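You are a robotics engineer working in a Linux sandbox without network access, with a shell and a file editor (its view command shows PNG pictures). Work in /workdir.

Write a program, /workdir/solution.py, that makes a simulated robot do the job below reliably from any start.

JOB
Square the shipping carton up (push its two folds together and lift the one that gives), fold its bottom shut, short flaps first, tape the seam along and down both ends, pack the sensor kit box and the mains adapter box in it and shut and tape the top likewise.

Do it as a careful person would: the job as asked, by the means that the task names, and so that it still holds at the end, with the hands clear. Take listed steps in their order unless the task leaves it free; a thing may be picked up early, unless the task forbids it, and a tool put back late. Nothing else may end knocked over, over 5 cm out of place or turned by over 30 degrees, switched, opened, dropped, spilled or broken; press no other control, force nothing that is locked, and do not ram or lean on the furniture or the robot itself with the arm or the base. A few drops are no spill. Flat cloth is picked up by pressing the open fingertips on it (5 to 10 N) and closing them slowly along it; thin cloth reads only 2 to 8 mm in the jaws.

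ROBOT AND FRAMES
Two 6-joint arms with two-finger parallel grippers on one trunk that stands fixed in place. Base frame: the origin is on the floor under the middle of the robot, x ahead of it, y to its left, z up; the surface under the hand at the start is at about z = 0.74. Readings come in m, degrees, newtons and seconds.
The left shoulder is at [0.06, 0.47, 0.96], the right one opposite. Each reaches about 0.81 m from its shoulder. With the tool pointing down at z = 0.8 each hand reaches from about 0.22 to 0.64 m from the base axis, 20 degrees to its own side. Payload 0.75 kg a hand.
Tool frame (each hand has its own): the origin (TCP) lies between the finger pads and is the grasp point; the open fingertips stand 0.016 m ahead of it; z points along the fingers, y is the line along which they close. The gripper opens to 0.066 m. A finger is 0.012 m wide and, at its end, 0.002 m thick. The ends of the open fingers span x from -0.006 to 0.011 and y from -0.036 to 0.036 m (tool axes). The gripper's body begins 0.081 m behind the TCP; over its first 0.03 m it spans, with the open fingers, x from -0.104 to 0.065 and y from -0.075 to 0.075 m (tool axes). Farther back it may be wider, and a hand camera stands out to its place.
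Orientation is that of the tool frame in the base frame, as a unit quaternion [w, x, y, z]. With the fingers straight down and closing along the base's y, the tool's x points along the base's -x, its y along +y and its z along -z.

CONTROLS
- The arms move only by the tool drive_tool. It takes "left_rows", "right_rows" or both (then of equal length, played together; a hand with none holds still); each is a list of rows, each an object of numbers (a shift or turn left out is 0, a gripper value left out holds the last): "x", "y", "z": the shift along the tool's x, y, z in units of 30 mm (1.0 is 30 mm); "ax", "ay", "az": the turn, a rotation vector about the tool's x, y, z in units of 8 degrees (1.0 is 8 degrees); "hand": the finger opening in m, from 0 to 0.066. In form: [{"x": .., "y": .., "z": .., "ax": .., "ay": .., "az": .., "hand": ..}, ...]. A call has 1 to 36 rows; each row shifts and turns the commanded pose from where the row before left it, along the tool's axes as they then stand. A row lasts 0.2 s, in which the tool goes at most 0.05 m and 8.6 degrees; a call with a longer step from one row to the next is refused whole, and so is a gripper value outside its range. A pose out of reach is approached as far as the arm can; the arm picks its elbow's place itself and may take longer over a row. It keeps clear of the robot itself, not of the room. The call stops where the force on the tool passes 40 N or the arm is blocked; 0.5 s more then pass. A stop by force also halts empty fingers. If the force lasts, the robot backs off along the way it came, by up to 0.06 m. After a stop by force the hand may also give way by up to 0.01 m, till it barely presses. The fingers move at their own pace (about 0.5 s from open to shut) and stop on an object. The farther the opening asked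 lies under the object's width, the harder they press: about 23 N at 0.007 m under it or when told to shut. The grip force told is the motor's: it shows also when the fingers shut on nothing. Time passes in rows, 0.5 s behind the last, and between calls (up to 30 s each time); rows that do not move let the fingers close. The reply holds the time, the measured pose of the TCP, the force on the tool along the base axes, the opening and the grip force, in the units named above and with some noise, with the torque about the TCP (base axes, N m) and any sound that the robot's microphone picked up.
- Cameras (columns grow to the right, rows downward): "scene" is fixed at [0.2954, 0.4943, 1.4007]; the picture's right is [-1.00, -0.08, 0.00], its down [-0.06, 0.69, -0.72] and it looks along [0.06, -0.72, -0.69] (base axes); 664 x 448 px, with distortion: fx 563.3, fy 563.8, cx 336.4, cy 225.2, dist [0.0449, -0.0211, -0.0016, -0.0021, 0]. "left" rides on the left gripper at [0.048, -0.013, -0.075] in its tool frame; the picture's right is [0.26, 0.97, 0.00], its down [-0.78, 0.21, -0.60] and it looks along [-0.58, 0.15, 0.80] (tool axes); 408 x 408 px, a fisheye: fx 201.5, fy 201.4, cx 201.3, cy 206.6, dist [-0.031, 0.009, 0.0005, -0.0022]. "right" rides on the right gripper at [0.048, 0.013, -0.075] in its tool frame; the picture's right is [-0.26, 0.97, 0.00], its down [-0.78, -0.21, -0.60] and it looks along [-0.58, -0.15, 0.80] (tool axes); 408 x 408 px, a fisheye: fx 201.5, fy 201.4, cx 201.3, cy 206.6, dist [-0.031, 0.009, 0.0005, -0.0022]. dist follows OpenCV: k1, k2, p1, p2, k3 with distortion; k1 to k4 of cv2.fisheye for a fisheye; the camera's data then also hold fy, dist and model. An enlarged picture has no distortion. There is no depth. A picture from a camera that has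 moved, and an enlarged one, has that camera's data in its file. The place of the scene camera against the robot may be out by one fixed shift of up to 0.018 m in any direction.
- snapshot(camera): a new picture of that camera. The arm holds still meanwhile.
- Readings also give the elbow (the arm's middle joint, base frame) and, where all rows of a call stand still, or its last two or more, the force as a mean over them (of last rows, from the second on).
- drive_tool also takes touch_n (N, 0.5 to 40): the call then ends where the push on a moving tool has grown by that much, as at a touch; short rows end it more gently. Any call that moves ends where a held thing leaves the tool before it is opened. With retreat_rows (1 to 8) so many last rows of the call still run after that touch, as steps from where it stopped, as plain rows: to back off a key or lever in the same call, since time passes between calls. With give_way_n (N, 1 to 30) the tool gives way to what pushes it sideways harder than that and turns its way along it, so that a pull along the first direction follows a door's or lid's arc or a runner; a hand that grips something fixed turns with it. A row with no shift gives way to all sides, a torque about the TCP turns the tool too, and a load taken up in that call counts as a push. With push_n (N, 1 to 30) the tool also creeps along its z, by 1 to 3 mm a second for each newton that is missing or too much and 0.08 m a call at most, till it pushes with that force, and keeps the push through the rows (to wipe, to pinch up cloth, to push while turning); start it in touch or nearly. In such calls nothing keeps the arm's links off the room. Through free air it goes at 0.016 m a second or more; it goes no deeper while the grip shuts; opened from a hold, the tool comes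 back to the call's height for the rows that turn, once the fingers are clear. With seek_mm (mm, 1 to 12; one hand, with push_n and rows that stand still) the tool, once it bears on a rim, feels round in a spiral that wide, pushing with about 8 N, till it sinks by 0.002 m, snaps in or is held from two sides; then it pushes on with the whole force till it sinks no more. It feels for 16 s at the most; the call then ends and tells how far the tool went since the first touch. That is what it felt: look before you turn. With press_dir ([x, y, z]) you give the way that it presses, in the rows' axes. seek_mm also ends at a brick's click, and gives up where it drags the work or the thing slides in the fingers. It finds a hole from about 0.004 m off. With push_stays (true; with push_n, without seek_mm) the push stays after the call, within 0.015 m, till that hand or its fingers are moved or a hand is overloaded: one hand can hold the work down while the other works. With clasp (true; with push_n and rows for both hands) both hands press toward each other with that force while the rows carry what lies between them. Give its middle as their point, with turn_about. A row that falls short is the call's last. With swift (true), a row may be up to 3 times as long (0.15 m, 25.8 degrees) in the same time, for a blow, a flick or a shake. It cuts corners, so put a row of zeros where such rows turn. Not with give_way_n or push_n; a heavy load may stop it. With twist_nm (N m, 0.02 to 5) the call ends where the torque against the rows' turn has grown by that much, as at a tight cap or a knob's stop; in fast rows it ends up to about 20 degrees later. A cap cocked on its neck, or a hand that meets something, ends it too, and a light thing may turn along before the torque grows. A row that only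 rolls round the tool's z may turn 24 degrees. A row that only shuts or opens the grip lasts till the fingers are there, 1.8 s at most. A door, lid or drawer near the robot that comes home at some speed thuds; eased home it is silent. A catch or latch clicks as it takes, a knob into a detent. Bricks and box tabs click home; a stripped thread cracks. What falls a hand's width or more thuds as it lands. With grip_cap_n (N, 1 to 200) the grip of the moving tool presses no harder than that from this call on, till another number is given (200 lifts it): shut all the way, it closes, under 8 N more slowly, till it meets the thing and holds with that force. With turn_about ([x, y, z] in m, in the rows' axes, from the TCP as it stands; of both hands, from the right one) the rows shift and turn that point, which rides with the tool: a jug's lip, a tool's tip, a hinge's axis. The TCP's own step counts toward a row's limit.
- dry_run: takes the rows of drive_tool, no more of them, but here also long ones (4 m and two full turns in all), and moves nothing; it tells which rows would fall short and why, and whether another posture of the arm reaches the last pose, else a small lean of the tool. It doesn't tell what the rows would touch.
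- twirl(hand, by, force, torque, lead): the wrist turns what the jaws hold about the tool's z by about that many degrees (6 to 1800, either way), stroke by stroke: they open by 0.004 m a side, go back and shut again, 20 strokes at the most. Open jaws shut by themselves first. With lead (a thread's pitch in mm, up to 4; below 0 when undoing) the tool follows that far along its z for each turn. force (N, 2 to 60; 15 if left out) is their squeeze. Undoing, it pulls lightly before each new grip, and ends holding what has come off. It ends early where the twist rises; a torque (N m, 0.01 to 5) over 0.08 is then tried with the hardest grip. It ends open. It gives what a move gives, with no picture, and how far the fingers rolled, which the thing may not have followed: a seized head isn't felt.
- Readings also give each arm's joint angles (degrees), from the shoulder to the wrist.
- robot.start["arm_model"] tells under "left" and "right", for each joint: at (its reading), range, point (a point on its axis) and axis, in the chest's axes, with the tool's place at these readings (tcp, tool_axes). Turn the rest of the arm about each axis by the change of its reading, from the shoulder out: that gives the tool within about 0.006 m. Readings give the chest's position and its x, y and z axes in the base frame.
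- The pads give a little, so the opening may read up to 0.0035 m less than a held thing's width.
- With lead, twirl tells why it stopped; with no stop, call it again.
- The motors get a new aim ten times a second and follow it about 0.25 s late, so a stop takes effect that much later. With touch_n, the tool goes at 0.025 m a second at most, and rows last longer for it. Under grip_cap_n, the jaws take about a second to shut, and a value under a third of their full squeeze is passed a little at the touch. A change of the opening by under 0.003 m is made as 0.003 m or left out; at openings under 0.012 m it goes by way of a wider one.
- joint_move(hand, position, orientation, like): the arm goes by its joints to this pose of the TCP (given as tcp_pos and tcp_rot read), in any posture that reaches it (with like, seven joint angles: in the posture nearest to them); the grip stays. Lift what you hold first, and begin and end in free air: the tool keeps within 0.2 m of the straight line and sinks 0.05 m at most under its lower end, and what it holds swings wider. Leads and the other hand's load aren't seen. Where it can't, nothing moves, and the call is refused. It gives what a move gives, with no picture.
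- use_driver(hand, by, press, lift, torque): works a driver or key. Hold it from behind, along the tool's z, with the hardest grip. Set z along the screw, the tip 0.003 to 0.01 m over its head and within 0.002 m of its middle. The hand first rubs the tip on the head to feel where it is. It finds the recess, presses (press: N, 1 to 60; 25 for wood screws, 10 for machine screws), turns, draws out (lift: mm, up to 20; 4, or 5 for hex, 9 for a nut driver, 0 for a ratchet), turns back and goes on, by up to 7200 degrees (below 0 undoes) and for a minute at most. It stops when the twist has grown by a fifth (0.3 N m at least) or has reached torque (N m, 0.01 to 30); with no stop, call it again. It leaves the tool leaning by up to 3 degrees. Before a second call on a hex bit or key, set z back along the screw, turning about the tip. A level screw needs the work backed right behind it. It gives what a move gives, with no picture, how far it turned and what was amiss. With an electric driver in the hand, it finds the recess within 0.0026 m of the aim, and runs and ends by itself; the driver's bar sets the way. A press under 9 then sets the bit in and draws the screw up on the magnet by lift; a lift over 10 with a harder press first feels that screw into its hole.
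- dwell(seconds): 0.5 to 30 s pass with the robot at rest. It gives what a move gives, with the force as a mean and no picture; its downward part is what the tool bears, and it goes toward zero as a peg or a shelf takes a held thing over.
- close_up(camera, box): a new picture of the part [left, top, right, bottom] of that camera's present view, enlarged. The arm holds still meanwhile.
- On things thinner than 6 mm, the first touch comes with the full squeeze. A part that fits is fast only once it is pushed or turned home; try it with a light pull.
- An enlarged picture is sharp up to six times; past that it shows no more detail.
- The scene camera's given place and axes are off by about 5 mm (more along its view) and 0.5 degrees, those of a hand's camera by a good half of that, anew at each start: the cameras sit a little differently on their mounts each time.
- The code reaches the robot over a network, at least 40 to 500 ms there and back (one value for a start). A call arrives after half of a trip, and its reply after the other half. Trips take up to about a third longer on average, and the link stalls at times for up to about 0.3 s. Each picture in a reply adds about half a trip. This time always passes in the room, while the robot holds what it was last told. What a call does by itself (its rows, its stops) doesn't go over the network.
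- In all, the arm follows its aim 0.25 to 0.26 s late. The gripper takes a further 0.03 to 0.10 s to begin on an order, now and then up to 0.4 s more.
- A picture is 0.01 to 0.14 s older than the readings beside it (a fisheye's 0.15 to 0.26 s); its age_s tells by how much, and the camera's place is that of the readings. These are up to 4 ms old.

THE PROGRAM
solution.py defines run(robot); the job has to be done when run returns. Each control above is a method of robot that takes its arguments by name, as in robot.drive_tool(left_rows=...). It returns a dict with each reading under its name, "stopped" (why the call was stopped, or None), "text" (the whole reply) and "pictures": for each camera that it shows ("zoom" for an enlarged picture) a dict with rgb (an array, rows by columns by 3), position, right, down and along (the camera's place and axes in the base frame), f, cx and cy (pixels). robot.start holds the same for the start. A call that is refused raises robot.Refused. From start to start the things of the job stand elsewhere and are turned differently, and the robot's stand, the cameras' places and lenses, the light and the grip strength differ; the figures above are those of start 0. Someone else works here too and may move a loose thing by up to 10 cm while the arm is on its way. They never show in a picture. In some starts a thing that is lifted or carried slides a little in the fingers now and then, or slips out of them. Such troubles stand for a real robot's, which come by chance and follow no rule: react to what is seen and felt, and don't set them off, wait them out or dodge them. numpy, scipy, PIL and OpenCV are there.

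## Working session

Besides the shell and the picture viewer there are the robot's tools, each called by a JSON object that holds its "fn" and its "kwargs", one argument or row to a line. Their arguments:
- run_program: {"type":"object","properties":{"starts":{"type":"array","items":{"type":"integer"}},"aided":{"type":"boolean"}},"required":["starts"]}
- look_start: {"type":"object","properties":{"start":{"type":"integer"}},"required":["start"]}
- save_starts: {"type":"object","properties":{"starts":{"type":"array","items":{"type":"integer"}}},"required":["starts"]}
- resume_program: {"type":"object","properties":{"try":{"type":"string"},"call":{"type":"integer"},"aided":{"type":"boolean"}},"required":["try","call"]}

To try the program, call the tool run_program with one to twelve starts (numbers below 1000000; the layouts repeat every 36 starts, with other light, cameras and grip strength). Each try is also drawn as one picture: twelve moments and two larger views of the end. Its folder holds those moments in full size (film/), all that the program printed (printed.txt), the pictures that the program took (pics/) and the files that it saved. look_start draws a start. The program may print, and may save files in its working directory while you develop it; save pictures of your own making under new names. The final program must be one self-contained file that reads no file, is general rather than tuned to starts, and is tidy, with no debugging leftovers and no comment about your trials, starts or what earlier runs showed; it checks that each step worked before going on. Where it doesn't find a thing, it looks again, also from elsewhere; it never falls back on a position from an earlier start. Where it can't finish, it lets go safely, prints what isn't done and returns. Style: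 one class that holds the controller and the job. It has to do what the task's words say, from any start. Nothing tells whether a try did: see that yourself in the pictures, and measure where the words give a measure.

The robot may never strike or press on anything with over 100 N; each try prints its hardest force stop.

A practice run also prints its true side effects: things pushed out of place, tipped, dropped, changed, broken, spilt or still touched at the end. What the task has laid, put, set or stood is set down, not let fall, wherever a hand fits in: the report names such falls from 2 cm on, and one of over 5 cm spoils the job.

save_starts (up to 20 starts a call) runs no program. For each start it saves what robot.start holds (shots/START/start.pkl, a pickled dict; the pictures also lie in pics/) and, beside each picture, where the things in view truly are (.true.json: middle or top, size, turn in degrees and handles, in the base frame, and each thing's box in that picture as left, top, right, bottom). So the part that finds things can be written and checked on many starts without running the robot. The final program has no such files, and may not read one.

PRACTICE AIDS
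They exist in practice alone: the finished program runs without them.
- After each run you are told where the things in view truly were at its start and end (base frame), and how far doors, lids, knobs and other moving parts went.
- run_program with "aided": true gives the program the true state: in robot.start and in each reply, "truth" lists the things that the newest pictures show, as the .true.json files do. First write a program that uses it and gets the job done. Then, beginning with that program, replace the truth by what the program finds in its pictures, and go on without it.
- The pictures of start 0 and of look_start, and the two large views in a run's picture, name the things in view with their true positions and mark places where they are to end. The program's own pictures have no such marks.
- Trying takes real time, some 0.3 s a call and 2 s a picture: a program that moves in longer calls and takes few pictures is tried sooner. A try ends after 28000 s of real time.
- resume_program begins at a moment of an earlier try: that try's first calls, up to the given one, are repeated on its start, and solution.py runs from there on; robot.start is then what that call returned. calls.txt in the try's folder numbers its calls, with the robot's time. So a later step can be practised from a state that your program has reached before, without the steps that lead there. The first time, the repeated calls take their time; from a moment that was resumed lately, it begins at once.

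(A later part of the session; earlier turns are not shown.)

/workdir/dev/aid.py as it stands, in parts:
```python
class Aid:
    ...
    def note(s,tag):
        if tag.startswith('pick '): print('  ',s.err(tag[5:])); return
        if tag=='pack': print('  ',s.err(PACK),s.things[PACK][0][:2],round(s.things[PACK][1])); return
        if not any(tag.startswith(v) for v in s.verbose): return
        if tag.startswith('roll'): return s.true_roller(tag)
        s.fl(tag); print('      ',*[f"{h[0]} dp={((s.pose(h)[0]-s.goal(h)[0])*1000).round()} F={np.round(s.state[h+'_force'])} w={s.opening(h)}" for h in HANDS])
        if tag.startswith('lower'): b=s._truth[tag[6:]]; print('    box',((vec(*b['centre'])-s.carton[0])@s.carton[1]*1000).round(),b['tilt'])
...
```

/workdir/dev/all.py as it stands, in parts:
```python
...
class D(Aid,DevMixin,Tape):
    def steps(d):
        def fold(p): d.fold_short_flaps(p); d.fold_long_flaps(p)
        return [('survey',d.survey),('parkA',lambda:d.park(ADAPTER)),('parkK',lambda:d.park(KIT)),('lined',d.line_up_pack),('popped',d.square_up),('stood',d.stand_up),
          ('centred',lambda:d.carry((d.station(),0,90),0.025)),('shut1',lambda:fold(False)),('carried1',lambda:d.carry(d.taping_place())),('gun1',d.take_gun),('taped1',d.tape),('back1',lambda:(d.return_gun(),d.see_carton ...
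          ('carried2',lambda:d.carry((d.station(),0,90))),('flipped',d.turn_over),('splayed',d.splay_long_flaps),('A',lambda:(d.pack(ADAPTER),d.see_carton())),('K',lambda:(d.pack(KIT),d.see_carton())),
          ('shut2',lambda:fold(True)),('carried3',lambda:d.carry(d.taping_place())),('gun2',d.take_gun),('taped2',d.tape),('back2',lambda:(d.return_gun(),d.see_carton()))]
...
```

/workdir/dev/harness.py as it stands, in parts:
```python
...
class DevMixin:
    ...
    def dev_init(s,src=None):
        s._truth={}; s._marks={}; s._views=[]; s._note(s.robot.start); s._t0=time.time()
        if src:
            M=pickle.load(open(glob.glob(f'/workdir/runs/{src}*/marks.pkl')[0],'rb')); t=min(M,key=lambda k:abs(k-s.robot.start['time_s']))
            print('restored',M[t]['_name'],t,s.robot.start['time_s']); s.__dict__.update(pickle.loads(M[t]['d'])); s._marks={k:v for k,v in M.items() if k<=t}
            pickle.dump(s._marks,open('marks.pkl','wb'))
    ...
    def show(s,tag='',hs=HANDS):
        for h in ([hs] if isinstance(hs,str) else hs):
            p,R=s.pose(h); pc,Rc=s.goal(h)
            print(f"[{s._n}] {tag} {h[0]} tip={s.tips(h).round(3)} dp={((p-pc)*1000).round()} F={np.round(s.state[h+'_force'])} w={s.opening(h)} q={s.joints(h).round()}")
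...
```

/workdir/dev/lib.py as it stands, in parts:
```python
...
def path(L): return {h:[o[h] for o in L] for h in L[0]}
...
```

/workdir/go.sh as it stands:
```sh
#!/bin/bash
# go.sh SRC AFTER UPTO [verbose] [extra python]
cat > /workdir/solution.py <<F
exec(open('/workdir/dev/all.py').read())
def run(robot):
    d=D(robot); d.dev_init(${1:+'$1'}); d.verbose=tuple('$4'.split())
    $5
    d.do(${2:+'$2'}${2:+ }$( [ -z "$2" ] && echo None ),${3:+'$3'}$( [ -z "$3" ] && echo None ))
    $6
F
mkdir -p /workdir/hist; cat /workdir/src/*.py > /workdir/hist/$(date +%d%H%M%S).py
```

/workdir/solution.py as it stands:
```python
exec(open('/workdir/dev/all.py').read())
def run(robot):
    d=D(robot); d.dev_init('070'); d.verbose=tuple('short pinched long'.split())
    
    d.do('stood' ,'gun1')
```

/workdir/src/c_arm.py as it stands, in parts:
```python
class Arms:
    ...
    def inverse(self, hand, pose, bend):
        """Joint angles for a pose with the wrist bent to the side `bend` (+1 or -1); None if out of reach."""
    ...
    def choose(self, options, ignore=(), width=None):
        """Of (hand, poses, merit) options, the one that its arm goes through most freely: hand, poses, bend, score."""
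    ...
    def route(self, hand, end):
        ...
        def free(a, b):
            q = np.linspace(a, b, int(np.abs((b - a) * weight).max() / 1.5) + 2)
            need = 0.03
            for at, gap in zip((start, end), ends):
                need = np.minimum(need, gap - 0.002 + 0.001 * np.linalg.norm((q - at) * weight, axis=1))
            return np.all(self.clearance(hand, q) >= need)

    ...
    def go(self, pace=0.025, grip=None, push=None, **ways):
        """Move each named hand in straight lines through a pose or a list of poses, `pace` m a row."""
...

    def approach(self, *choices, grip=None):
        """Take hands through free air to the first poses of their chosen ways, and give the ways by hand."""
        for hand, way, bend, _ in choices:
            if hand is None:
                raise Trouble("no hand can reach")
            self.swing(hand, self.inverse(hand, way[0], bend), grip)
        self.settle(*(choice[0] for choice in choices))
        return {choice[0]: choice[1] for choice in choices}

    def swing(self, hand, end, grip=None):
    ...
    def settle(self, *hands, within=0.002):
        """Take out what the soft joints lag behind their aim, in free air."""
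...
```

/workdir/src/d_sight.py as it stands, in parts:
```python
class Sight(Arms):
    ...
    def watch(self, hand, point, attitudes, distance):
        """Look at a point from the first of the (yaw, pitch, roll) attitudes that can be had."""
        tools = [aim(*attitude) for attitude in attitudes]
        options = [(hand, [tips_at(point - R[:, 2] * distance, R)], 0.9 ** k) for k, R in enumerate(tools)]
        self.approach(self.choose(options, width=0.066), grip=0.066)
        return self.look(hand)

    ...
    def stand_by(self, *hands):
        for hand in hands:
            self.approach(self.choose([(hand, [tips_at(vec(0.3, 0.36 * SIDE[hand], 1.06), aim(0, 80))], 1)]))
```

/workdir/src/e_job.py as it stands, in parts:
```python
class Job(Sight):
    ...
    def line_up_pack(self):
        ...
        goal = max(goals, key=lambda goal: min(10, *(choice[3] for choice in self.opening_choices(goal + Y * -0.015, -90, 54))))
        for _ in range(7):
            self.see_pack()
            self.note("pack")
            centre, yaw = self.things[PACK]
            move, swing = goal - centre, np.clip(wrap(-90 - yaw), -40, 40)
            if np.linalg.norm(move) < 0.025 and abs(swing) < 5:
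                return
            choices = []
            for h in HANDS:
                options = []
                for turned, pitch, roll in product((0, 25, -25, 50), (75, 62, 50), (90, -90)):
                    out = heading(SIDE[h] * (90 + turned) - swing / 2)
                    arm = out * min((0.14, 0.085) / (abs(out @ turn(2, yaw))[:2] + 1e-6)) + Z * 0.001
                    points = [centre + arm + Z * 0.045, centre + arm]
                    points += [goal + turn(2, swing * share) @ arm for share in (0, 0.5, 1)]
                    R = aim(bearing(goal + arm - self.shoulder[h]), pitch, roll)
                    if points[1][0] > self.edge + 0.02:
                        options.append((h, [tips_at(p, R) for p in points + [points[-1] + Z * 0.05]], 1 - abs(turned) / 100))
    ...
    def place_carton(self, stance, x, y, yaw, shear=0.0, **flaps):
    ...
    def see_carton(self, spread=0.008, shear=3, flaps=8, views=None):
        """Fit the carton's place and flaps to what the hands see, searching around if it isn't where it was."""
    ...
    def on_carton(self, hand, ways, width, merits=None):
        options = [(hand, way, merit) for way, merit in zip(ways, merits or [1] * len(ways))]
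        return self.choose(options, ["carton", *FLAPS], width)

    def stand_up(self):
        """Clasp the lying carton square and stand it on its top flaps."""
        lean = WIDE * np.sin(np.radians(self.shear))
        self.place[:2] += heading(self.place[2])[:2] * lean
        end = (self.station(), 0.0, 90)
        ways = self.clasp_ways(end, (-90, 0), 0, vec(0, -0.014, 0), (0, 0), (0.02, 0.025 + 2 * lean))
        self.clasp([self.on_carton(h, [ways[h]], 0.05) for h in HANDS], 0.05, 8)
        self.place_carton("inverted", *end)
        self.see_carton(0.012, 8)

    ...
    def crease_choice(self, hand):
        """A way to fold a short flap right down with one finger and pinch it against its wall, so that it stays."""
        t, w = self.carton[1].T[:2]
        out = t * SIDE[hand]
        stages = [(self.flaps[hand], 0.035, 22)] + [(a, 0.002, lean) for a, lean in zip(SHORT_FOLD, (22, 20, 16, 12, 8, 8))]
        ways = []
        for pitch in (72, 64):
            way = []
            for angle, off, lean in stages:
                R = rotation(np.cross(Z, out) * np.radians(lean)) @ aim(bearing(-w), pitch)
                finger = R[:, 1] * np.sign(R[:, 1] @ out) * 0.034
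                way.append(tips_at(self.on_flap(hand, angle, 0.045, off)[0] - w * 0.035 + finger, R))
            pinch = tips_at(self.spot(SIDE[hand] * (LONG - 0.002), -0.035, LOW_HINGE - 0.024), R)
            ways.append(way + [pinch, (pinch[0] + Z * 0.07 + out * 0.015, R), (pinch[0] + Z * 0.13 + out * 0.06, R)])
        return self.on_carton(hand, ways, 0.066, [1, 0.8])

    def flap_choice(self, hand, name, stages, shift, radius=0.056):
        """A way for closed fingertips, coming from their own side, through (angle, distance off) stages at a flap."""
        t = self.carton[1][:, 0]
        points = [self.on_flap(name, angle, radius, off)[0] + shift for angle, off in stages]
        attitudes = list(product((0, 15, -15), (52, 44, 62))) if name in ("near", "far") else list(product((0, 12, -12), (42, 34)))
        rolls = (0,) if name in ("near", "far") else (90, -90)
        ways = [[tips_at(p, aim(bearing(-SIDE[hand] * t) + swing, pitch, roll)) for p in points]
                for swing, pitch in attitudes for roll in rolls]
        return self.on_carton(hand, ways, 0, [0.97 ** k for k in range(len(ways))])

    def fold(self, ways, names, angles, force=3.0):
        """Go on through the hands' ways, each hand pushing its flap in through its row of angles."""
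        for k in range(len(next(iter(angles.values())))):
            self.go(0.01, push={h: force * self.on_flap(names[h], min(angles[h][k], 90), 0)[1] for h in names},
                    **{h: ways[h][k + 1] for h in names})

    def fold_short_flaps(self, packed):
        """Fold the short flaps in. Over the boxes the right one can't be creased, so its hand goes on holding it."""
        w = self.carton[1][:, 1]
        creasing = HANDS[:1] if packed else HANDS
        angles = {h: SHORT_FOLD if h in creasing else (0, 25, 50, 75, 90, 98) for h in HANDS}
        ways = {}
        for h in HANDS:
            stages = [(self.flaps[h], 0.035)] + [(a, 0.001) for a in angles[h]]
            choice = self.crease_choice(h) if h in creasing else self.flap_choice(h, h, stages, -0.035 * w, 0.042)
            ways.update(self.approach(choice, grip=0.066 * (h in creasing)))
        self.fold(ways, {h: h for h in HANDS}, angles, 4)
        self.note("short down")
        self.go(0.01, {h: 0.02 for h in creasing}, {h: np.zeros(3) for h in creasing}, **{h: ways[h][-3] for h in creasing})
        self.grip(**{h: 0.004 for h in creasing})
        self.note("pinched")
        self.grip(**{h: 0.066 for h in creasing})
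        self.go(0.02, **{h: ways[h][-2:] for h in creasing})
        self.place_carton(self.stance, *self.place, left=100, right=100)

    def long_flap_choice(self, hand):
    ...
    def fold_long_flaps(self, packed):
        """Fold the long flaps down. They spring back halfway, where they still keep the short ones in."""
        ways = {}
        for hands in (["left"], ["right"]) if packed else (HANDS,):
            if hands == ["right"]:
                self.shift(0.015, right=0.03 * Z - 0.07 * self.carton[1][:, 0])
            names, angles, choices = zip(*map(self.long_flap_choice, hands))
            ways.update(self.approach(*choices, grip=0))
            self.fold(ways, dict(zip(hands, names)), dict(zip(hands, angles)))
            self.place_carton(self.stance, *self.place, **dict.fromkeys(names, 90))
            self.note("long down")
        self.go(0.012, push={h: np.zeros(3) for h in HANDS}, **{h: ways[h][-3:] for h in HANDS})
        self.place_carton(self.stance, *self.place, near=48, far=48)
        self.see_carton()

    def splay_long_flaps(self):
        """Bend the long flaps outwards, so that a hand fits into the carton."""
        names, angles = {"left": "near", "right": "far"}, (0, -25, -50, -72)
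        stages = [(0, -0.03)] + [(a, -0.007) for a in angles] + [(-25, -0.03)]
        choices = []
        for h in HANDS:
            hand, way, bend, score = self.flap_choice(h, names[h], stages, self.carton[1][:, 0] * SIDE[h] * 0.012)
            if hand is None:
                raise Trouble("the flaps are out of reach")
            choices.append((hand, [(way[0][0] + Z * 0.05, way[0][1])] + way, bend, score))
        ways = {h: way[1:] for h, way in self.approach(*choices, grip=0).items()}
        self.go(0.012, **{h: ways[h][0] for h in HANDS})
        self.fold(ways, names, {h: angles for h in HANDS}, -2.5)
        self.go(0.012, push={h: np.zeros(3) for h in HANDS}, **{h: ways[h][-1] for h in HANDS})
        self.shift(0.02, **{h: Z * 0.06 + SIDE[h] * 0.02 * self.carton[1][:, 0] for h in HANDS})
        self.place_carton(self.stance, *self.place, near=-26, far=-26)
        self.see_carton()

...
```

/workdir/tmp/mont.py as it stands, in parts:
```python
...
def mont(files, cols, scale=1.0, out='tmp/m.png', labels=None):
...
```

{"fn": "resume_program", "kwargs": {
  "try": "070_start9",
  "call": 197,
  "aided": true
}}

```text
start 9: the program ran to its end; ended at 406 s after 16 calls; force stops 0; side effects: pk carton right is still touched; pk carton left is still touched; pk carton left bottom is still touched; pk carton right bottom is still touched; pk node is still touched; pk adapter is still touched; picture: runs/071_start9/film.png
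truly, at the start (base frame, m): sensor kit box middle [0.631, 0.087, 0.76], turned 86.0 degrees; shipping carton inside top [0.406, -0.058, 0.818], turned -90.0 degrees; mains adapter box middle [0.5, 0.184, 0.76], turned 149.0 degrees; shipping carton back bottom flap middle [0.36, -0.208, 0.751], turned to 0.0 degrees (shut 90.0, open 0.0); shipping carton left bottom flap middle [0.366, -0.028, 0.748], turned to 0.0 degrees (shut 90.0, open 0.0); shipping carton front bottom flap middle [0.361, -0.058, 0.742], turned to 0.0 degrees (shut 90.0, open 0.0); blue patch lead middle [0.363, 0.322, 0.743]; shipping carton right bottom flap middle [0.364, -0.238, 0.744], turned to -0.0 degrees (shut 90.0, open 0.0); shipping carton back wall middle [0.449, -0.209, 0.751], turned to 178.0 degrees (shut 90.0, open 0.0); shipping carton left wall middle [0.45, -0.029, 0.748], turned to 2.0 degrees (shut 90.0, open 0.0); blue patch plug middle [0.472, 0.298, 0.746], turned -90.0 degrees; shipping carton right wall middle [0.449, -0.239, 0.744], turned to 2.0 degrees (shut 90.0, open 0.0); blue patch plug middle [0.472, 0.346, 0.746], turned -90.0 degrees; shipping carton left top flap middle [0.535, -0.029, 0.748], turned to 0.0 degrees (shut 90.0, open 0.0); shipping carton back top flap middle [0.538, -0.209, 0.751], turned to 0.0 degrees (shut 90.0, open 0.0); shipping carton front top flap middle [0.539, -0.059, 0.742], turned to 0.0 degrees (shut 90.0, open 0.0)
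truly, at the end (base frame, m): shipping carton middle [0.316, 0.009, 0.867], turned -91.0 degrees; sensor kit box middle [0.093, -0.02, 0.853], turned -1.0 degrees; shipping carton inside top [0.392, 0.008, 0.913], turned -91.0 degrees; mains adapter box middle [0.102, 0.08, 0.853], turned -1.0 degrees; shipping carton left bottom flap middle [0.394, 0.093, 0.88], turned to 154.5 degrees (shut 90.0, open 0.0); shipping carton right bottom flap middle [0.391, -0.089, 0.881], turned to 156.7 degrees (shut 90.0, open 0.0); shipping carton right wall middle [0.39, -0.104, 0.869], turned to 86.0 degrees (shut 90.0, open 0.0); shipping carton left wall middle [0.395, 0.109, 0.867], turned to 86.0 degrees (shut 90.0, open 0.0); shipping carton back wall middle [0.469, -0.005, 0.869], turned to 94.0 degrees (shut 90.0, open 0.0); shipping carton right top flap middle [0.39, -0.105, 0.784], turned to 0.1 degrees (shut 90.0, open 0.0); shipping carton left top flap middle [0.396, 0.108, 0.782], turned to 0.0 degrees (shut 90.0, open 0.0); shipping carton back bottom flap middle [0.469, -0.004, 0.958], turned to -1.4 degrees (shut 90.0, open 0.0); shipping carton front bottom flap middle [0.314, 0.01, 0.956], turned to -1.4 degrees (shut 90.0, open 0.0); shipping carton back top flap middle [0.469, -0.005, 0.78], turned to 1.2 degrees (shut 90.0, open 0.0); shipping carton front top flap middle [0.318, 0.009, 0.779], turned to 1.4 degrees (shut 90.0, open 0.0); blue patch plug middle [0.472, 0.298, 0.746], turned -90.0 degrees
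truly, parts that move: shipping carton back bottom flap turns from 90 (shut) to 0 (open) degrees: 0 at the start, -1.8 to 0 on the way, -1.4 at the end; shipping carton left bottom flap turns from 90 (shut) to 0 (open) degrees: 0 at the start, 0 to 154.5 on the way, 154.5 at the end; shipping carton front bottom flap turns from 90 (shut) to 0 (open) degrees: 0 at the start, -2.1 to 0.1 on the way, -1.4 at the end; shipping carton right bottom flap turns from 90 (shut) to 0 (open) degrees: -0 at the start, -0 to 156.7 on the way, 156.7 at the end; shipping carton back wall turns from 90 (shut) to 0 (open) degrees: 178 at the start, 54.2 to 178 on the way, 94 at the end; shipping carton left wall turns from 90 (shut) to 0 (open) degrees: 2 at the start, 2 to 125.8 on the way, 86 at the end; shipping carton right wall turns from 90 (shut) to 0 (open) degrees: 2 at the start, 2 to 125.8 on the way, 86 at the end; shipping carton left top flap turns from 90 (shut) to 0 (open) degrees: 0 at the start, 0 to 0 on the way, 0 at the end
restored stood 378.0 378.4
== MARK centred call 197 t=378.4 real=0
[212] short down wall 87 l125 r129 f-2 b-2 c=[0.395 0.004 0.866] yaw=88 tilt=90       l dp=[ 1.  2. -1.] F=[ 1. -1.  6.] w=0.0657 r dp=[-1.  2. -3.] F=[0. 1. 5.] w=0.0659
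  !![213] stopped in row 1 (right hand): the held thing left the tool; the commanded pose is now the measured one
  File "/workdir/src/e_job.py", line 330, in fold_short_flaps
    self.go(0.01, {h: 0.02 for h in creasing}, {h: np.zeros(3) for h in creasing}, **{h: ways[h][-3] for h in creasing})
    ~~~~~~~^^^^^^^^^^^^^^^^^^^^^^^^^^^^^^^^^^^^^^^^^^^^^^^^^^^^^^^^^^^^^^^^^^^^^^^^^^^^^^^^^^^^^^^^^^^^^^^^^^^^^^^^^^^^^
  File "/workdir/src/c_arm.py", line 251, in go
    self.play(paths, grip, push)
    ~~~~~~~~~^^^^^^^^^^^^^^^^^^^
  File "/workdir/src/c_arm.py", line 237, in play
    raise Trouble(f"the arm stopped: {reply['stopped']}")
<run_path>.Trouble: the arm stopped: stopped in row 1 (right hand): the held thing left the tool; the commanded pose is now the measured one
```

```bash
cd /workdir; sed -i 's/self.go(0.01, {h: 0.02 for h in creasing}, {h: np.zeros(3) for h in creasing}, /self.go(0.01, push={h: np.zeros(3) for h in creasing}, /' src/e_job.py; ./go.sh 070 stood gun1 "short pinched long"
```

```text
(no output)
```

{"fn": "resume_program", "kwargs": {
  "try": "070_start9",
  "call": 197,
  "aided": true
}}

```text
start 9: the program ran to its end; ended at 521 s after 77 calls; force stops 0; side effects: pk gun is still touched; pk node is still touched; pk adapter is still touched; picture: runs/072_start9/film.png
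truly, at the start (base frame, m): sensor kit box middle [0.631, 0.087, 0.76], turned 86.0 degrees; shipping carton inside top [0.406, -0.058, 0.818], turned -90.0 degrees; mains adapter box middle [0.5, 0.184, 0.76], turned 149.0 degrees; shipping carton back bottom flap middle [0.36, -0.208, 0.751], turned to 0.0 degrees (shut 90.0, open 0.0); shipping carton left bottom flap middle [0.366, -0.028, 0.748], turned to 0.0 degrees (shut 90.0, open 0.0); shipping carton front bottom flap middle [0.361, -0.058, 0.742], turned to 0.0 degrees (shut 90.0, open 0.0); blue patch lead middle [0.363, 0.322, 0.743]; shipping carton right bottom flap middle [0.364, -0.238, 0.744], turned to -0.0 degrees (shut 90.0, open 0.0); shipping carton back wall middle [0.449, -0.209, 0.751], turned to 178.0 degrees (shut 90.0, open 0.0); shipping carton left wall middle [0.45, -0.029, 0.748], turned to 2.0 degrees (shut 90.0, open 0.0); blue patch plug middle [0.472, 0.298, 0.746], turned -90.0 degrees; shipping carton right wall middle [0.449, -0.239, 0.744], turned to 2.0 degrees (shut 90.0, open 0.0); blue patch plug middle [0.472, 0.346, 0.746], turned -90.0 degrees; shipping carton left top flap middle [0.535, -0.029, 0.748], turned to 0.0 degrees (shut 90.0, open 0.0); shipping carton back top flap middle [0.538, -0.209, 0.751], turned to 0.0 degrees (shut 90.0, open 0.0); shipping carton front top flap middle [0.539, -0.059, 0.742], turned to 0.0 degrees (shut 90.0, open 0.0)
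truly, at the end (base frame, m): shipping carton middle [0.326, -0.162, 0.866], turned -55.0 degrees; sensor kit box middle [0.093, -0.02, 0.853], turned -1.0 degrees; shipping carton inside top [0.389, -0.118, 0.911], turned -55.0 degrees; mains adapter box middle [0.103, 0.08, 0.853], turned -1.0 degrees; red tape gun middle [0.523, -0.415, 0.862], turned -13.0 degrees; shipping carton right wall middle [0.453, -0.207, 0.866], turned to 87.4 degrees (shut 90.0, open 0.0); shipping carton left bottom flap middle [0.35, -0.065, 0.908], turned to 97.6 degrees (shut 90.0, open 0.0); shipping carton right top flap middle [0.453, -0.207, 0.782], turned to 0.1 degrees (shut 90.0, open 0.0); shipping carton left wall middle [0.329, -0.033, 0.866], turned to 87.4 degrees (shut 90.0, open 0.0); shipping carton front bottom flap middle [0.326, -0.163, 0.955], turned to -1.3 degrees (shut 90.0, open 0.0); shipping carton back bottom flap middle [0.455, -0.079, 0.955], turned to 0.6 degrees (shut 90.0, open 0.0); shipping carton right bottom flap middle [0.432, -0.176, 0.908], turned to 97.9 degrees (shut 90.0, open 0.0); fuse pack middle [0.319, -0.622, 0.757], turned 178.0 degrees; shipping carton back wall middle [0.455, -0.078, 0.866], turned to 92.6 degrees (shut 90.0, open 0.0); shipping carton front top flap middle [0.326, -0.162, 0.778], turned to -0.4 degrees (shut 90.0, open 0.0); shipping carton left top flap middle [0.329, -0.033, 0.782], turned to -0.0 degrees (shut 90.0, open 0.0)
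truly, parts that move: shipping carton back bottom flap turns from 90 (shut) to 0 (open) degrees: 0 at the start, -2.3 to 1.7 on the way, 0.6 at the end; shipping carton left bottom flap turns from 90 (shut) to 0 (open) degrees: 0 at the start, 0 to 172 on the way, 97.6 at the end; shipping carton front bottom flap turns from 90 (shut) to 0 (open) degrees: 0 at the start, -1.8 to 0 on the way, -1.3 at the end; shipping carton right bottom flap turns from 90 (shut) to 0 (open) degrees: -0 at the start, -0 to 172 on the way, 97.9 at the end; shipping carton back wall turns from 90 (shut) to 0 (open) degrees: 178 at the start, 90.3 to 178 on the way, 92.6 at the end; shipping carton left wall turns from 90 (shut) to 0 (open) degrees: 2 at the start, 2 to 89.7 on the way, 87.4 at the end; shipping carton right wall turns from 90 (shut) to 0 (open) degrees: 2 at the start, 2 to 89.7 on the way, 87.4 at the end; shipping carton left top flap turns from 90 (shut) to 0 (open) degrees: 0 at the start, 0 to 0.1 on the way, -0 at the end
restored stood 378.0 378.4
== MARK centred call 197 t=378.4 real=0
[213] short down wall 87 l127 r128 f-2 b-2 c=[0.395 0.002 0.866] yaw=88 tilt=90       l dp=[-2.  1. -2.] F=[ 0. -1.  6.] w=0.0657 r dp=[ 0. -0. -1.] F=[1. 0. 5.] w=0.0659
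[216] pinched wall 90 l172 r172 f-1 b-1 c=[0.397 0.001 0.866] yaw=88 tilt=90       l dp=[-0.  1.  1.] F=[-1. -1. -1.] w=0.0063 r dp=[ 3. -1.  1.] F=[3. 4. 1.] w=0.0065
[232] long down wall 87 l98 r98 f-1 b-2 c=[0.316 0.022 0.865] yaw=85 tilt=89       l dp=[ 3. -2. 14.] F=[-3.  3. 18.] w=0.0 r dp=[ 9. -1. 18.] F=[ 6.  3. 15.] w=0.0
[242] carton inverted true [0.314 0.022] [85.  3. 98. 98. -1.  1.] guess- [ 70. -20.   5.  -3.   2.   2.  49.  47.] fit- [ 68. -27.   4.   1.   3.   5.  52.  37.] 0.21
    USING TRUTH
== MARK shut1 call 242 t=454.3 real=75
   station [  0.39  -0.12 125.  ] 8
[261] carton inverted true [ 0.391 -0.12 ] [125.   2.  98.  98.  -1.   1.] guess- [-1.  0. -0. -2.  1.  1.  0.  0.] fit- [-1.  3.  0.  1. -2.  1.  0. -0.] 0.73
== MARK carried1 call 261 t=495.3 real=127
   recheck tape gun [  0.433   -0.4096 -12.4443] 0.86
   tape g err [ 2. -1.] -0.4
   in hand [-2.0955  0.095   0.239  -0.2795 -0.2404 -0.0019] 0.9
== MARK gun1 call 274 t=520.5 real=155
```

```bash
cd /workdir; ls runs/072_start9/film; sed -n 216,233p runs/072_start9/calls.txt | tr '\n' ';'; grep -n "def fold_long" -A28 old/*.py | head -80
```

```text
00_378s.png
01_398s.png
02_406s.png
03_406s.png
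04_410s.png
05_433s.png
06_439s.png
07_466s.png
08_494s.png
09_494s.png
10_521s.png
11_521s.png
216 409.8 s snapshot;217 412.0 s drive_tool;218 414.7 s drive_tool;219 418.6 s drive_tool;220 422.9 s drive_tool;221 424.2 s drive_tool;222 425.6 s drive_tool;223 426.9 s drive_tool;224 428.3 s drive_tool;225 429.9 s drive_tool;226 431.2 s drive_tool;227 432.5 s drive_tool;228 433.9 s drive_tool;229 435.3 s drive_tool;230 436.7 s drive_tool;231 438.0 s drive_tool;232 438.5 s snapshot;233 441.9 s drive_tool;grep: old/*.py: No such file or directory
```

```bash
cd /workdir; ls old old/* | head -30; python3 -c "
import glob,sys,cv2; sys.path.insert(0,'tmp'); from mont import mont
f=['runs/072_start9/film/'+n for n in ('04_410s.png','05_433s.png','06_439s.png')]+glob.glob('runs/072_start9/pics/*scene.png')[-1:]; print(f); mont([cv2.imread(x)[60:448,130:560] for x in f],4,0.95)"
```

```text
old:
dev
src

old/dev:
__pycache__
aid.py
fake.py
harness.py
layouts.py
lib.py
offline.py
vis.py

old/src:
a_geom.py
b_arm.py
c_see.py
d_job.py
['runs/072_start9/film/04_410s.png', 'runs/072_start9/film/05_433s.png', 'runs/072_start9/film/06_439s.png', 'runs/072_start9/pics/279_scene.png']
```

View /workdir/tmp/m.png

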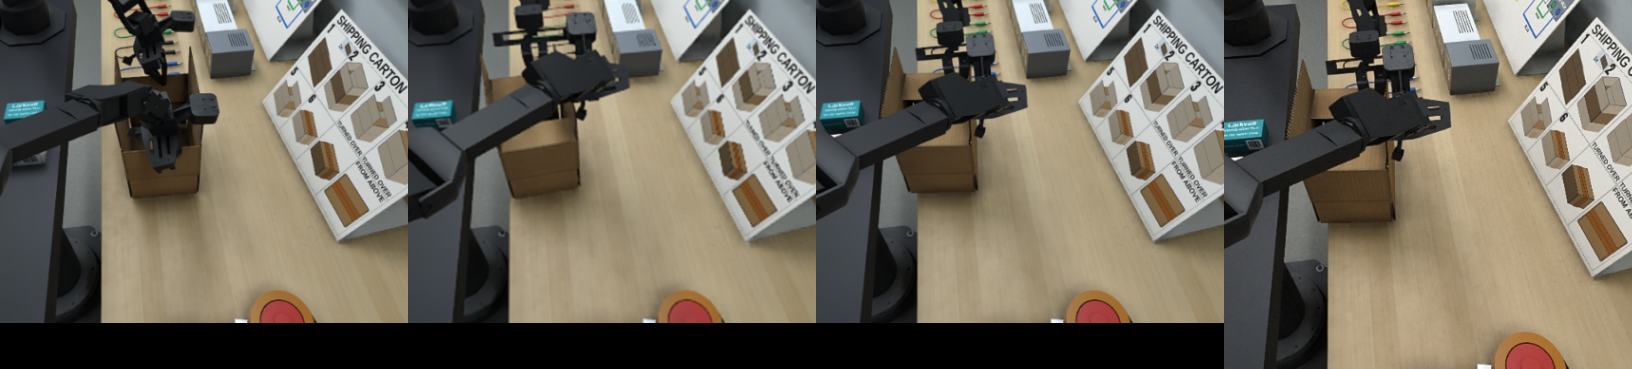

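```bash
cd /workdir; grep -n "def " old/src/d_job.py | head -50; awk '/def flap_way|def close_long|def fold_long|def long_/{p=1} p{print} /^$/{p=0}' old/src/d_job.py
```

```text
14:    def spot(self, along=0.0, across=0.0, up=0.0):
18:    def on_flap(self, out, angle, radius, off=0.0):
26:    def place_carton(self, centre, yaw, height=FLAP):
31:    def approach(self, ways, grip=None):
40:    def shift(self, pace=0.025, grip=None, **moves):
45:    def fold_long_flaps(self):
63:    def take_gun(self):
82:    def roller_at(self, along, up, lean, across=0.0):
89:    def return_gun(self):
97:    def clasp_way(self, end, yaw, rolls, tool_roll, contact, pitches):
116:    def clasp(self, ways, pushes, grip):
121:    def carry(self, end, yaw):
137:    def best_way(self, options, ignore=(), width=None):
151:    def grips_on(self, name, hands=HANDS):
158:    def pick(self, name, options):
173:    def release(self, hand):
177:    def park(self, name, spot):
192:    def place_box(self, name, centre, yaw):
196:    def drag_nearer(self, name):
216:    def flap_way(self, hand, stages, along):
223:    def splay_long_flaps(self):
238:    def pack(self, name, stages):
    def fold_long_flaps(self):
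        t, w = self.carton[1].T[:2]
        out = {"left": -w, "right": w}
        tool = {"left": aim(bearing(-t) - 30, 45), "right": aim(bearing(-w) + 10, 60)}
        angles = (0, 20, 40, 60, 80, 93)
        ways = {}
        for h in HANDS:
            stages = [(0, 0.035)] + [(a, 0.007) for a in angles]
            ways[h] = [tips_at(self.on_flap(out[h], a, 0.056, off)[0] + t * (0.025 + SIDE[h] * 0.012 * a / 90), tool[h])
                       for a, off in stages]
        self.approach(ways, grip=0)
        for k, a in enumerate(angles):
            self.go(0.01, push={h: 5 * self.on_flap(out[h], a, 0)[1] for h in HANDS},
                    **{h: ways[h][k + 1] for h in HANDS})
        self.note("long flaps down")
        self.go(0.012, push={h: np.zeros(3) for h in HANDS},
                **{h: [ways[h][-3], (ways[h][-4][0] + out[h] * 0.03 + Z * 0.05, tool[h])] for h in HANDS})

    def flap_way(self, hand, stages, along):
        """Fingertip poses at the long flap that a hand looks after, for (angle, distance off its outer face) stages."""
        t, w = self.carton[1].T[:2]
        tool = aim(bearing(-SIDE[hand] * t), 52)
        return [tips_at(self.on_flap(SIDE[hand] * w, angle, 0.056, off)[0] + t * SIDE[hand] * along, tool)
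                for angle, off in stages]
```

```bash
cd /workdir; python3 - <<'E'
s=open('src/e_job.py').read()
s=s.replace('''                    **{h: ways[h][k + 1] for h in names})
''','''                    **{h: ways[h][k + 1] for h in names})
            self.note(f"fold{len(names['left'] if 'left' in names else 'r')} {list(names.values())[0]} {k}")
''').replace('''f"fold{len(names['left'] if 'left' in names else 'r')} {list(names.values())[0]} {k}"''','''f"fold-{list(names.values())[0]} {k}"''')
open('src/e_job.py','w').write(s)
s=open('dev/all.py').read()
s=s.replace("('shut1',lambda:fold(False))","('short1',lambda:d.fold_short_flaps(False)),('shut1',lambda:d.fold_long_flaps(False))")
open('dev/all.py','w').write(s)
E
./go.sh 070 stood shut1 "fold-near"
```

```text
(no output)
```

{"fn": "resume_program", "kwargs": {
  "try": "070_start9",
  "call": 197,
  "aided": true
}}

```text
start 9: the program ran to its end; ended at 450 s after 43 calls; force stops 0; side effects: pk node is still touched; pk adapter is still touched; picture: runs/073_start9/film.png
truly, at the start (base frame, m): sensor kit box middle [0.631, 0.087, 0.76], turned 86.0 degrees; shipping carton inside top [0.406, -0.058, 0.818], turned -90.0 degrees; mains adapter box middle [0.5, 0.184, 0.76], turned 149.0 degrees; shipping carton back bottom flap middle [0.36, -0.208, 0.751], turned to 0.0 degrees (shut 90.0, open 0.0); shipping carton left bottom flap middle [0.366, -0.028, 0.748], turned to 0.0 degrees (shut 90.0, open 0.0); shipping carton front bottom flap middle [0.361, -0.058, 0.742], turned to 0.0 degrees (shut 90.0, open 0.0); blue patch lead middle [0.363, 0.322, 0.743]; shipping carton right bottom flap middle [0.364, -0.238, 0.744], turned to -0.0 degrees (shut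 90.0, open 0.0); shipping carton back wall middle [0.449, -0.209, 0.751], turned to 178.0 degrees (shut 90.0, open 0.0); shipping carton left wall middle [0.45, -0.029, 0.748], turned to 2.0 degrees (shut 90.0, open 0.0); blue patch plug middle [0.472, 0.298, 0.746], turned -90.0 degrees; shipping carton right wall middle [0.449, -0.239, 0.744], turned to 2.0 degrees (shut 90.0, open 0.0); blue patch plug middle [0.472, 0.346, 0.746], turned -90.0 degrees; shipping carton left top flap middle [0.535, -0.029, 0.748], turned to 0.0 degrees (shut 90.0, open 0.0); shipping carton back top flap middle [0.538, -0.209, 0.751], turned to 0.0 degrees (shut 90.0, open 0.0); shipping carton front top flap middle [0.539, -0.059, 0.742], turned to 0.0 degrees (shut 90.0, open 0.0)
truly, at the end (base frame, m): shipping carton middle [0.388, -0.039, 0.866], turned -95.0 degrees; sensor kit box middle [0.093, -0.02, 0.853], turned -1.0 degrees; shipping carton inside top [0.465, -0.045, 0.911], turned -95.0 degrees; mains adapter box middle [0.102, 0.08, 0.853], turned -1.0 degrees; shipping carton front bottom flap middle [0.388, -0.039, 0.955], turned to -0.9 degrees (shut 90.0, open 0.0); shipping carton right bottom flap middle [0.461, -0.117, 0.909], turned to 95.8 degrees (shut 90.0, open 0.0); shipping carton right wall middle [0.456, -0.155, 0.866], turned to 87.4 degrees (shut 90.0, open 0.0); shipping carton left bottom flap middle [0.469, 0.02, 0.909], turned to 96.4 degrees (shut 90.0, open 0.0); shipping carton left wall middle [0.473, 0.058, 0.866], turned to 87.4 degrees (shut 90.0, open 0.0); shipping carton back bottom flap middle [0.542, -0.058, 0.955], turned to -1.4 degrees (shut 90.0, open 0.0); shipping carton front top flap middle [0.387, -0.039, 0.778], turned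 to -1.6 degrees (shut 90.0, open 0.0); shipping carton right top flap middle [0.456, -0.155, 0.782], turned to 0.1 degrees (shut 90.0, open 0.0); shipping carton back wall middle [0.541, -0.058, 0.866], turned to 92.6 degrees (shut 90.0, open 0.0); shipping carton left top flap middle [0.473, 0.058, 0.782], turned to 0.0 degrees (shut 90.0, open 0.0); blue patch lead middle [0.363, 0.322, 0.743]; shipping carton back top flap middle [0.541, -0.058, 0.778], turned to 0.6 degrees (shut 90.0, open 0.0)
truly, parts that move: shipping carton back bottom flap turns from 90 (shut) to 0 (open) degrees: 0 at the start, -1.6 to 0 on the way, -1.4 at the end; shipping carton left bottom flap turns from 90 (shut) to 0 (open) degrees: 0 at the start, 0 to 172 on the way, 96.4 at the end; shipping carton front bottom flap turns from 90 (shut) to 0 (open) degrees: 0 at the start, -1.6 to 1.7 on the way, -0.9 at the end; shipping carton right bottom flap turns from 90 (shut) to 0 (open) degrees: -0 at the start, -0 to 172 on the way, 95.8 at the end; shipping carton back wall turns from 90 (shut) to 0 (open) degrees: 178 at the start, 90.3 to 178 on the way, 92.6 at the end; shipping carton left wall turns from 90 (shut) to 0 (open) degrees: 2 at the start, 2 to 89.7 on the way, 87.4 at the end; shipping carton right wall turns from 90 (shut) to 0 (open) degrees: 2 at the start, 2 to 89.7 on the way, 87.4 at the end; shipping carton left top flap turns from 90 (shut) to 0 (open) degrees: 0 at the start, 0 to 0 on the way, 0 at the end
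restored stood 378.0 378.4
== MARK centred call 197 t=378.4 real=0
== MARK short1 call 212 t=407.2 real=35
[220] fold-near 0 wall 87 l101 r101 f0 b-2 c=[ 0.44  -0.019  0.866] yaw=106 tilt=90       l dp=[15.  6.  2.] F=[-4.  5. -1.] w=0.0 r dp=[-17.  11.   1.] F=[8. 7. 0.] w=0.0
[222] fold-near 1 wall 87 l99 r99 f1 b-2 c=[ 0.45  -0.022  0.866] yaw=102 tilt=90       l dp=[14.  6.  0.] F=[-4.  4.  0.] w=0.0 r dp=[-16.  10.  -1.] F=[8. 7. 1.] w=0.0
[224] fold-near 2 wall 87 l97 r97 f2 b-1 c=[ 0.462 -0.024  0.866] yaw=99 tilt=90       l dp=[12.  7. -1.] F=[-4.  4.  1.] w=0.0 r dp=[-14.   8.  -3.] F=[6. 6. 1.] w=0.0
[226] fold-near 3 wall 87 l96 r96 f1 b-1 c=[ 0.465 -0.033  0.866] yaw=94 tilt=90       l dp=[ 9.  5. -3.] F=[-5.  5.  0.] w=0.0 r dp=[-10.   5.  -3.] F=[6. 6. 0.] w=0.0
[228] fold-near 4 wall 87 l96 r96 f0 b-1 c=[ 0.462 -0.041  0.866] yaw=88 tilt=90       l dp=[ 5.  3. -2.] F=[-5.  4.  2.] w=0.0 r dp=[-6.  2. -3.] F=[ 7.  5. -0.] w=0.0
[230] fold-near 5 wall 88 l96 r96 f0 b-1 c=[ 0.462 -0.048  0.866] yaw=86 tilt=90       l dp=[ 3. -0. 11.] F=[-7.  7. 14.] w=0.0 r dp=[ 2. -1.  3.] F=[10.  6.  2.] w=0.0
[232] fold-near 6 wall 87 l96 r96 f-1 b-1 c=[ 0.466 -0.048  0.866] yaw=85 tilt=90       l dp=[ 6. -2. 26.] F=[-5.  7. 22.] w=0.0 r dp=[10. -2. 18.] F=[ 7.  0. 15.] w=0.0
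[240] carton inverted true [ 0.464 -0.048] [85.  3. 96. 96. -1. -1.] guess- [-80.  51.   5.  -3.   4.   4.  49.  49.] fit- [-89.  51.   1.  -0.   3.   5.  49.  35.] 0.24
    USING TRUTH
== MARK shut1 call 240 t=449.1 real=94
```

```bash
cd /workdir; ls runs/073_start9/film | tr '\n' ' '; sed -n 212,221p runs/073_start9/calls.txt | tr '\n' ';'; python3 -c "
import glob,sys,cv2; sys.path.insert(0,'tmp'); from mont import mont
f=sorted(glob.glob('runs/073_start9/film/*'))[3:7]+sorted(glob.glob('runs/073_start9/pics/*scene.png'))[-7:-5]; print(f); mont([cv2.imread(x)[0:330,130:500] for x in f],3,1.3)"
```

```text
00_378s.png 01_399s.png 02_421s.png 03_423s.png 04_425s.png 05_428s.png 06_428s.png 07_430s.png 08_432s.png 09_434s.png 10_436s.png 11_450s.png 212 407.2 s drive_tool;213 411.7 s drive_tool;214 416.0 s drive_tool;215 417.3 s drive_tool;216 418.6 s drive_tool;217 420.0 s drive_tool;218 421.4 s drive_tool;219 422.9 s drive_tool;220 423.4 s snapshot;221 425.0 s drive_tool;['runs/073_start9/film/03_423s.png', 'runs/073_start9/film/04_425s.png', 'runs/073_start9/film/05_428s.png', 'runs/073_start9/film/06_428s.png', 'runs/073_start9/pics/267_scene.png', 'runs/073_start9/pics/269_scene.png']
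```

View /workdir/tmp/m.png

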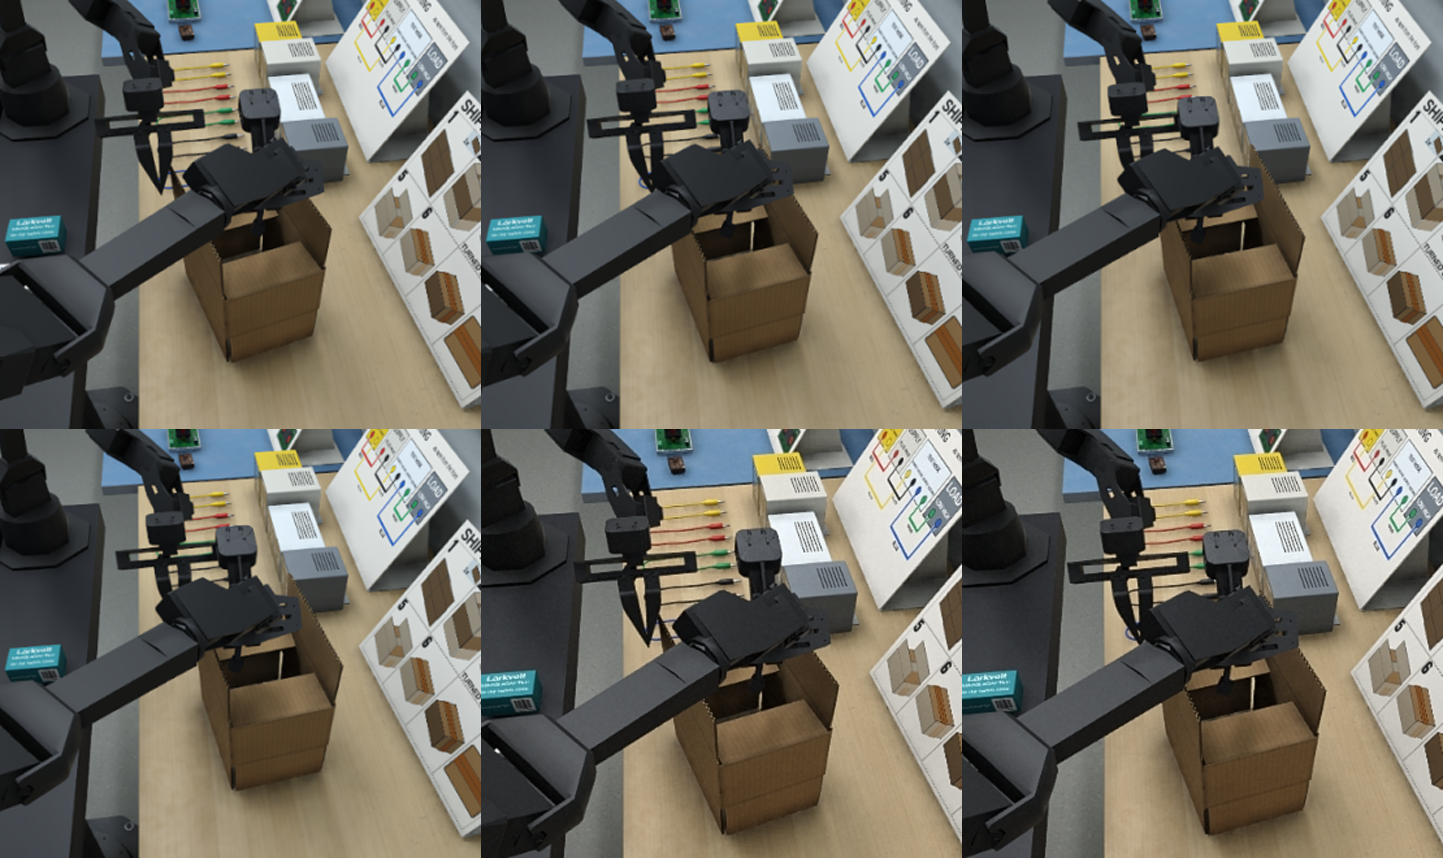

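```bash
cd /workdir; cat > solution.py <<'E'
exec(open('/workdir/dev/all.py').read())
def run(robot):
    d=D(robot); d.dev_init('073')
    d.fl('after retreat'); print(); d.show()
    names, angles, choices = zip(*map(d.long_flap_choice, HANDS))
    for hand,way,bend,score in choices:
        end=d.inverse(hand,way[0],bend); print(hand,bend,score,d.target[hand].round(),end.round())
        d.swing(hand,end,0); d.fl(hand); print()
E
```

```text
(no output)
```

{"fn": "resume_program", "kwargs": {
  "try": "073_start9",
  "call": 212,
  "aided": true
}}

```text
start 9: the program ran to its end; ended at 418 s after 5 calls; force stops 0; side effects: pk node is still touched; pk adapter is still touched; pk carton back bottom is still touched; picture: runs/074_start9/film.png
truly, at the start (base frame, m): sensor kit box middle [0.631, 0.087, 0.76], turned 86.0 degrees; shipping carton inside top [0.406, -0.058, 0.818], turned -90.0 degrees; mains adapter box middle [0.5, 0.184, 0.76], turned 149.0 degrees; shipping carton back bottom flap middle [0.36, -0.208, 0.751], turned to 0.0 degrees (shut 90.0, open 0.0); shipping carton left bottom flap middle [0.366, -0.028, 0.748], turned to 0.0 degrees (shut 90.0, open 0.0); shipping carton front bottom flap middle [0.361, -0.058, 0.742], turned to 0.0 degrees (shut 90.0, open 0.0); blue patch lead middle [0.363, 0.322, 0.743]; shipping carton right bottom flap middle [0.364, -0.238, 0.744], turned to -0.0 degrees (shut 90.0, open 0.0); shipping carton back wall middle [0.449, -0.209, 0.751], turned to 178.0 degrees (shut 90.0, open 0.0); shipping carton left wall middle [0.45, -0.029, 0.748], turned to 2.0 degrees (shut 90.0, open 0.0); blue patch plug middle [0.472, 0.298, 0.746], turned -90.0 degrees; shipping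 carton right wall middle [0.449, -0.239, 0.744], turned to 2.0 degrees (shut 90.0, open 0.0); blue patch plug middle [0.472, 0.346, 0.746], turned -90.0 degrees; shipping carton left top flap middle [0.535, -0.029, 0.748], turned to 0.0 degrees (shut 90.0, open 0.0); shipping carton back top flap middle [0.538, -0.209, 0.751], turned to 0.0 degrees (shut 90.0, open 0.0); shipping carton front top flap middle [0.539, -0.059, 0.742], turned to 0.0 degrees (shut 90.0, open 0.0)
truly, at the end (base frame, m): shipping carton middle [0.347, 0.006, 0.894], turned -90.0 degrees; sensor kit box middle [0.093, -0.02, 0.853], turned -1.0 degrees; shipping carton inside top [0.431, 0.006, 0.923], turned -90.0 degrees; mains adapter box middle [0.102, 0.08, 0.853], turned -1.0 degrees; shipping carton back bottom flap middle [0.516, -0.002, 0.951], turned to -1.6 degrees (shut 90.0, open 0.0); shipping carton front bottom flap middle [0.364, 0.006, 0.981], turned to -1.4 degrees (shut 90.0, open 0.0); shipping carton right bottom flap middle [0.431, -0.068, 0.914], turned to 106.8 degrees (shut 90.0, open 0.0); shipping carton back wall middle [0.498, -0.002, 0.864], turned to 92.7 degrees (shut 90.0, open 0.0); shipping carton left bottom flap middle [0.429, 0.073, 0.915], turned to 106.7 degrees (shut 90.0, open 0.0); shipping carton right wall middle [0.422, -0.105, 0.879], turned to 87.3 degrees (shut 90.0, open 0.0); shipping carton left wall middle [0.424, 0.109, 0.879], turned to 87.3 degrees (shut 90.0, open 0.0); shipping carton front top flap middle [0.33, 0.006, 0.807], turned to 0.7 degrees (shut 90.0, open 0.0); shipping carton back top flap middle [0.48, -0.002, 0.777], turned to 1.0 degrees (shut 90.0, open 0.0); shipping carton right top flap middle [0.405, -0.104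, 0.796], turned to 0.1 degrees (shut 90.0, open 0.0); shipping carton left top flap middle [0.407, 0.109, 0.796], turned to 0.0 degrees (shut 90.0, open 0.0); carton leaflet middle [0.808, -0.044, 0.873], turned -84.0 degrees
truly, parts that move: shipping carton back bottom flap turns from 90 (shut) to 0 (open) degrees: 0 at the start, -1.6 to 0 on the way, -1.6 at the end; shipping carton left bottom flap turns from 90 (shut) to 0 (open) degrees: 0 at the start, 0 to 172 on the way, 106.7 at the end; shipping carton front bottom flap turns from 90 (shut) to 0 (open) degrees: 0 at the start, -1.6 to 0 on the way, -1.4 at the end; shipping carton right bottom flap turns from 90 (shut) to 0 (open) degrees: -0 at the start, -0 to 172 on the way, 106.8 at the end; shipping carton back wall turns from 90 (shut) to 0 (open) degrees: 178 at the start, 90.3 to 178 on the way, 92.7 at the end; shipping carton left wall turns from 90 (shut) to 0 (open) degrees: 2 at the start, 2 to 89.7 on the way, 87.3 at the end; shipping carton right wall turns from 90 (shut) to 0 (open) degrees: 2 at the start, 2 to 89.7 on the way, 87.3 at the end; shipping carton left top flap turns from 90 (shut) to 0 (open) degrees: 0 at the start, 0 to 0 on the way, 0 at the end
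restored short1 407.2 407.2
[213] after retreat wall 87 l108 r109 f-1 b-1 c=[0.395 0.003 0.866] yaw=89 tilt=90
[213]  l tip=[0.42  0.168 1.015] dp=[ 1.  1. -3.] F=[-0. -0. -2.] w=0.0659 q=[43.  9. 87. -7. 67. 46.]
[213]  r tip=[ 0.419 -0.161  1.017] dp=[ 0.  2. -1.] F=[ 0.  0. -3.] w=0.0659 q=[44.  9. 86. -7. 67. 47.]
left 1 12.0 [43.  8. 87. -7. 66. 46.] [ 56.   9. 101.  31.  41. -53.]
[215] left wall 87 l108 r109 f-1 b-1 c=[0.395 0.003 0.866] yaw=89 tilt=90
right 1 12.0 [44.  9. 86. -7. 67. 47.] [ 37.  42.  49.  32.  68. -60.]
[217] right wall 87 l107 r107 f-1 b-2 c=[0.422 0.002 0.879] yaw=90 tilt=101
```

```bash
cd /workdir; python3 - <<'E'
s=open('src/e_job.py').read()
s=s.replace('''    def stand_up(self):''','''    def from_above(self, hand, ways, width, merits):
        return self.on_carton(hand, [[(way[0][0] + Z * 0.05, way[0][1])] + way for way in ways], width, merits)

    def descend(self, *choices, grip):
        """Bring hands down along ways that were chosen from above, and give the rest of these ways by hand."""
        ways = {h: way[1:] for h, way in self.approach(*choices, grip=grip, exactly=False).items()}
        self.go(0.015, **{h: way[0] for h, way in ways.items()})
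        self.settle(*ways)
        return ways

    def stand_up(self):''')
s=s.replace("return self.on_carton(hand, ways, 0.066, [1, 0.8])","return self.from_above(hand, ways, 0.066, [1, 0.8])")
s=s.replace("return self.on_carton(hand, ways, 0, [0.97 ** k for k in range(len(ways))])","return self.from_above(hand, ways, 0, [0.97 ** k for k in range(len(ways))])")
s=s.replace("ways.update(self.approach(choice, grip=0.066 * (h in creasing)))","ways.update(self.descend(choice, grip=0.066 * (h in creasing)))")
s=s.replace("ways.update(self.approach(*choices, grip=0))\n            self.fold","ways.update(self.descend(*choices, grip=0))\n            self.fold")
s=s.replace('''        self.place_carton(self.stance, *self.place, left=100, right=100)
''','''        self.place_carton(self.stance, *self.place, left=104, right=104)
        if not packed:
            self.see_carton()
''')
a=s.index("        choices = []\n        for h in HANDS:\n            hand, way, bend, score = self.flap_choice"); b=s.index("        self.fold(ways, names, {h: angles for h in HANDS}, -2.5)")
s=s[:a]+'''        t = self.carton[1][:, 0]
        ways = self.descend(*(self.flap_choice(h, names[h], stages, t * SIDE[h] * 0.012) for h in HANDS), grip=0)
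'''+s[b:]
s=s.replace("SIDE[h] * 0.02 * self.carton[1][:, 0] for h in HANDS})","SIDE[h] * 0.02 * t for h in HANDS})")
open('src/e_job.py','w').write(s)
s=open('src/c_arm.py').read()
s=s.replace("def approach(self, *choices, grip=None):","def approach(self, *choices, grip=None, exactly=True):")
s=s.replace("        self.settle(*(choice[0] for choice in choices))\n","        if exactly:\n            self.settle(*(choice[0] for choice in choices))\n")
s=s.replace("            need = 0.03\n","            need = 0.04\n")
open('src/c_arm.py','w').write(s)
s=open('src/d_sight.py').read()
s=s.replace("self.approach(self.choose(options, width=0.066), grip=0.066)","self.approach(self.choose(options, width=0.066), grip=0.066, exactly=False)")
s=s.replace("aim(0, 80))], 1)]))","aim(0, 80))], 1)]), exactly=False)")
open('src/d_sight.py','w').write(s)
E
./go.sh 070 stood back1 "fold-near long held roll"
```

```text
(no output)
```

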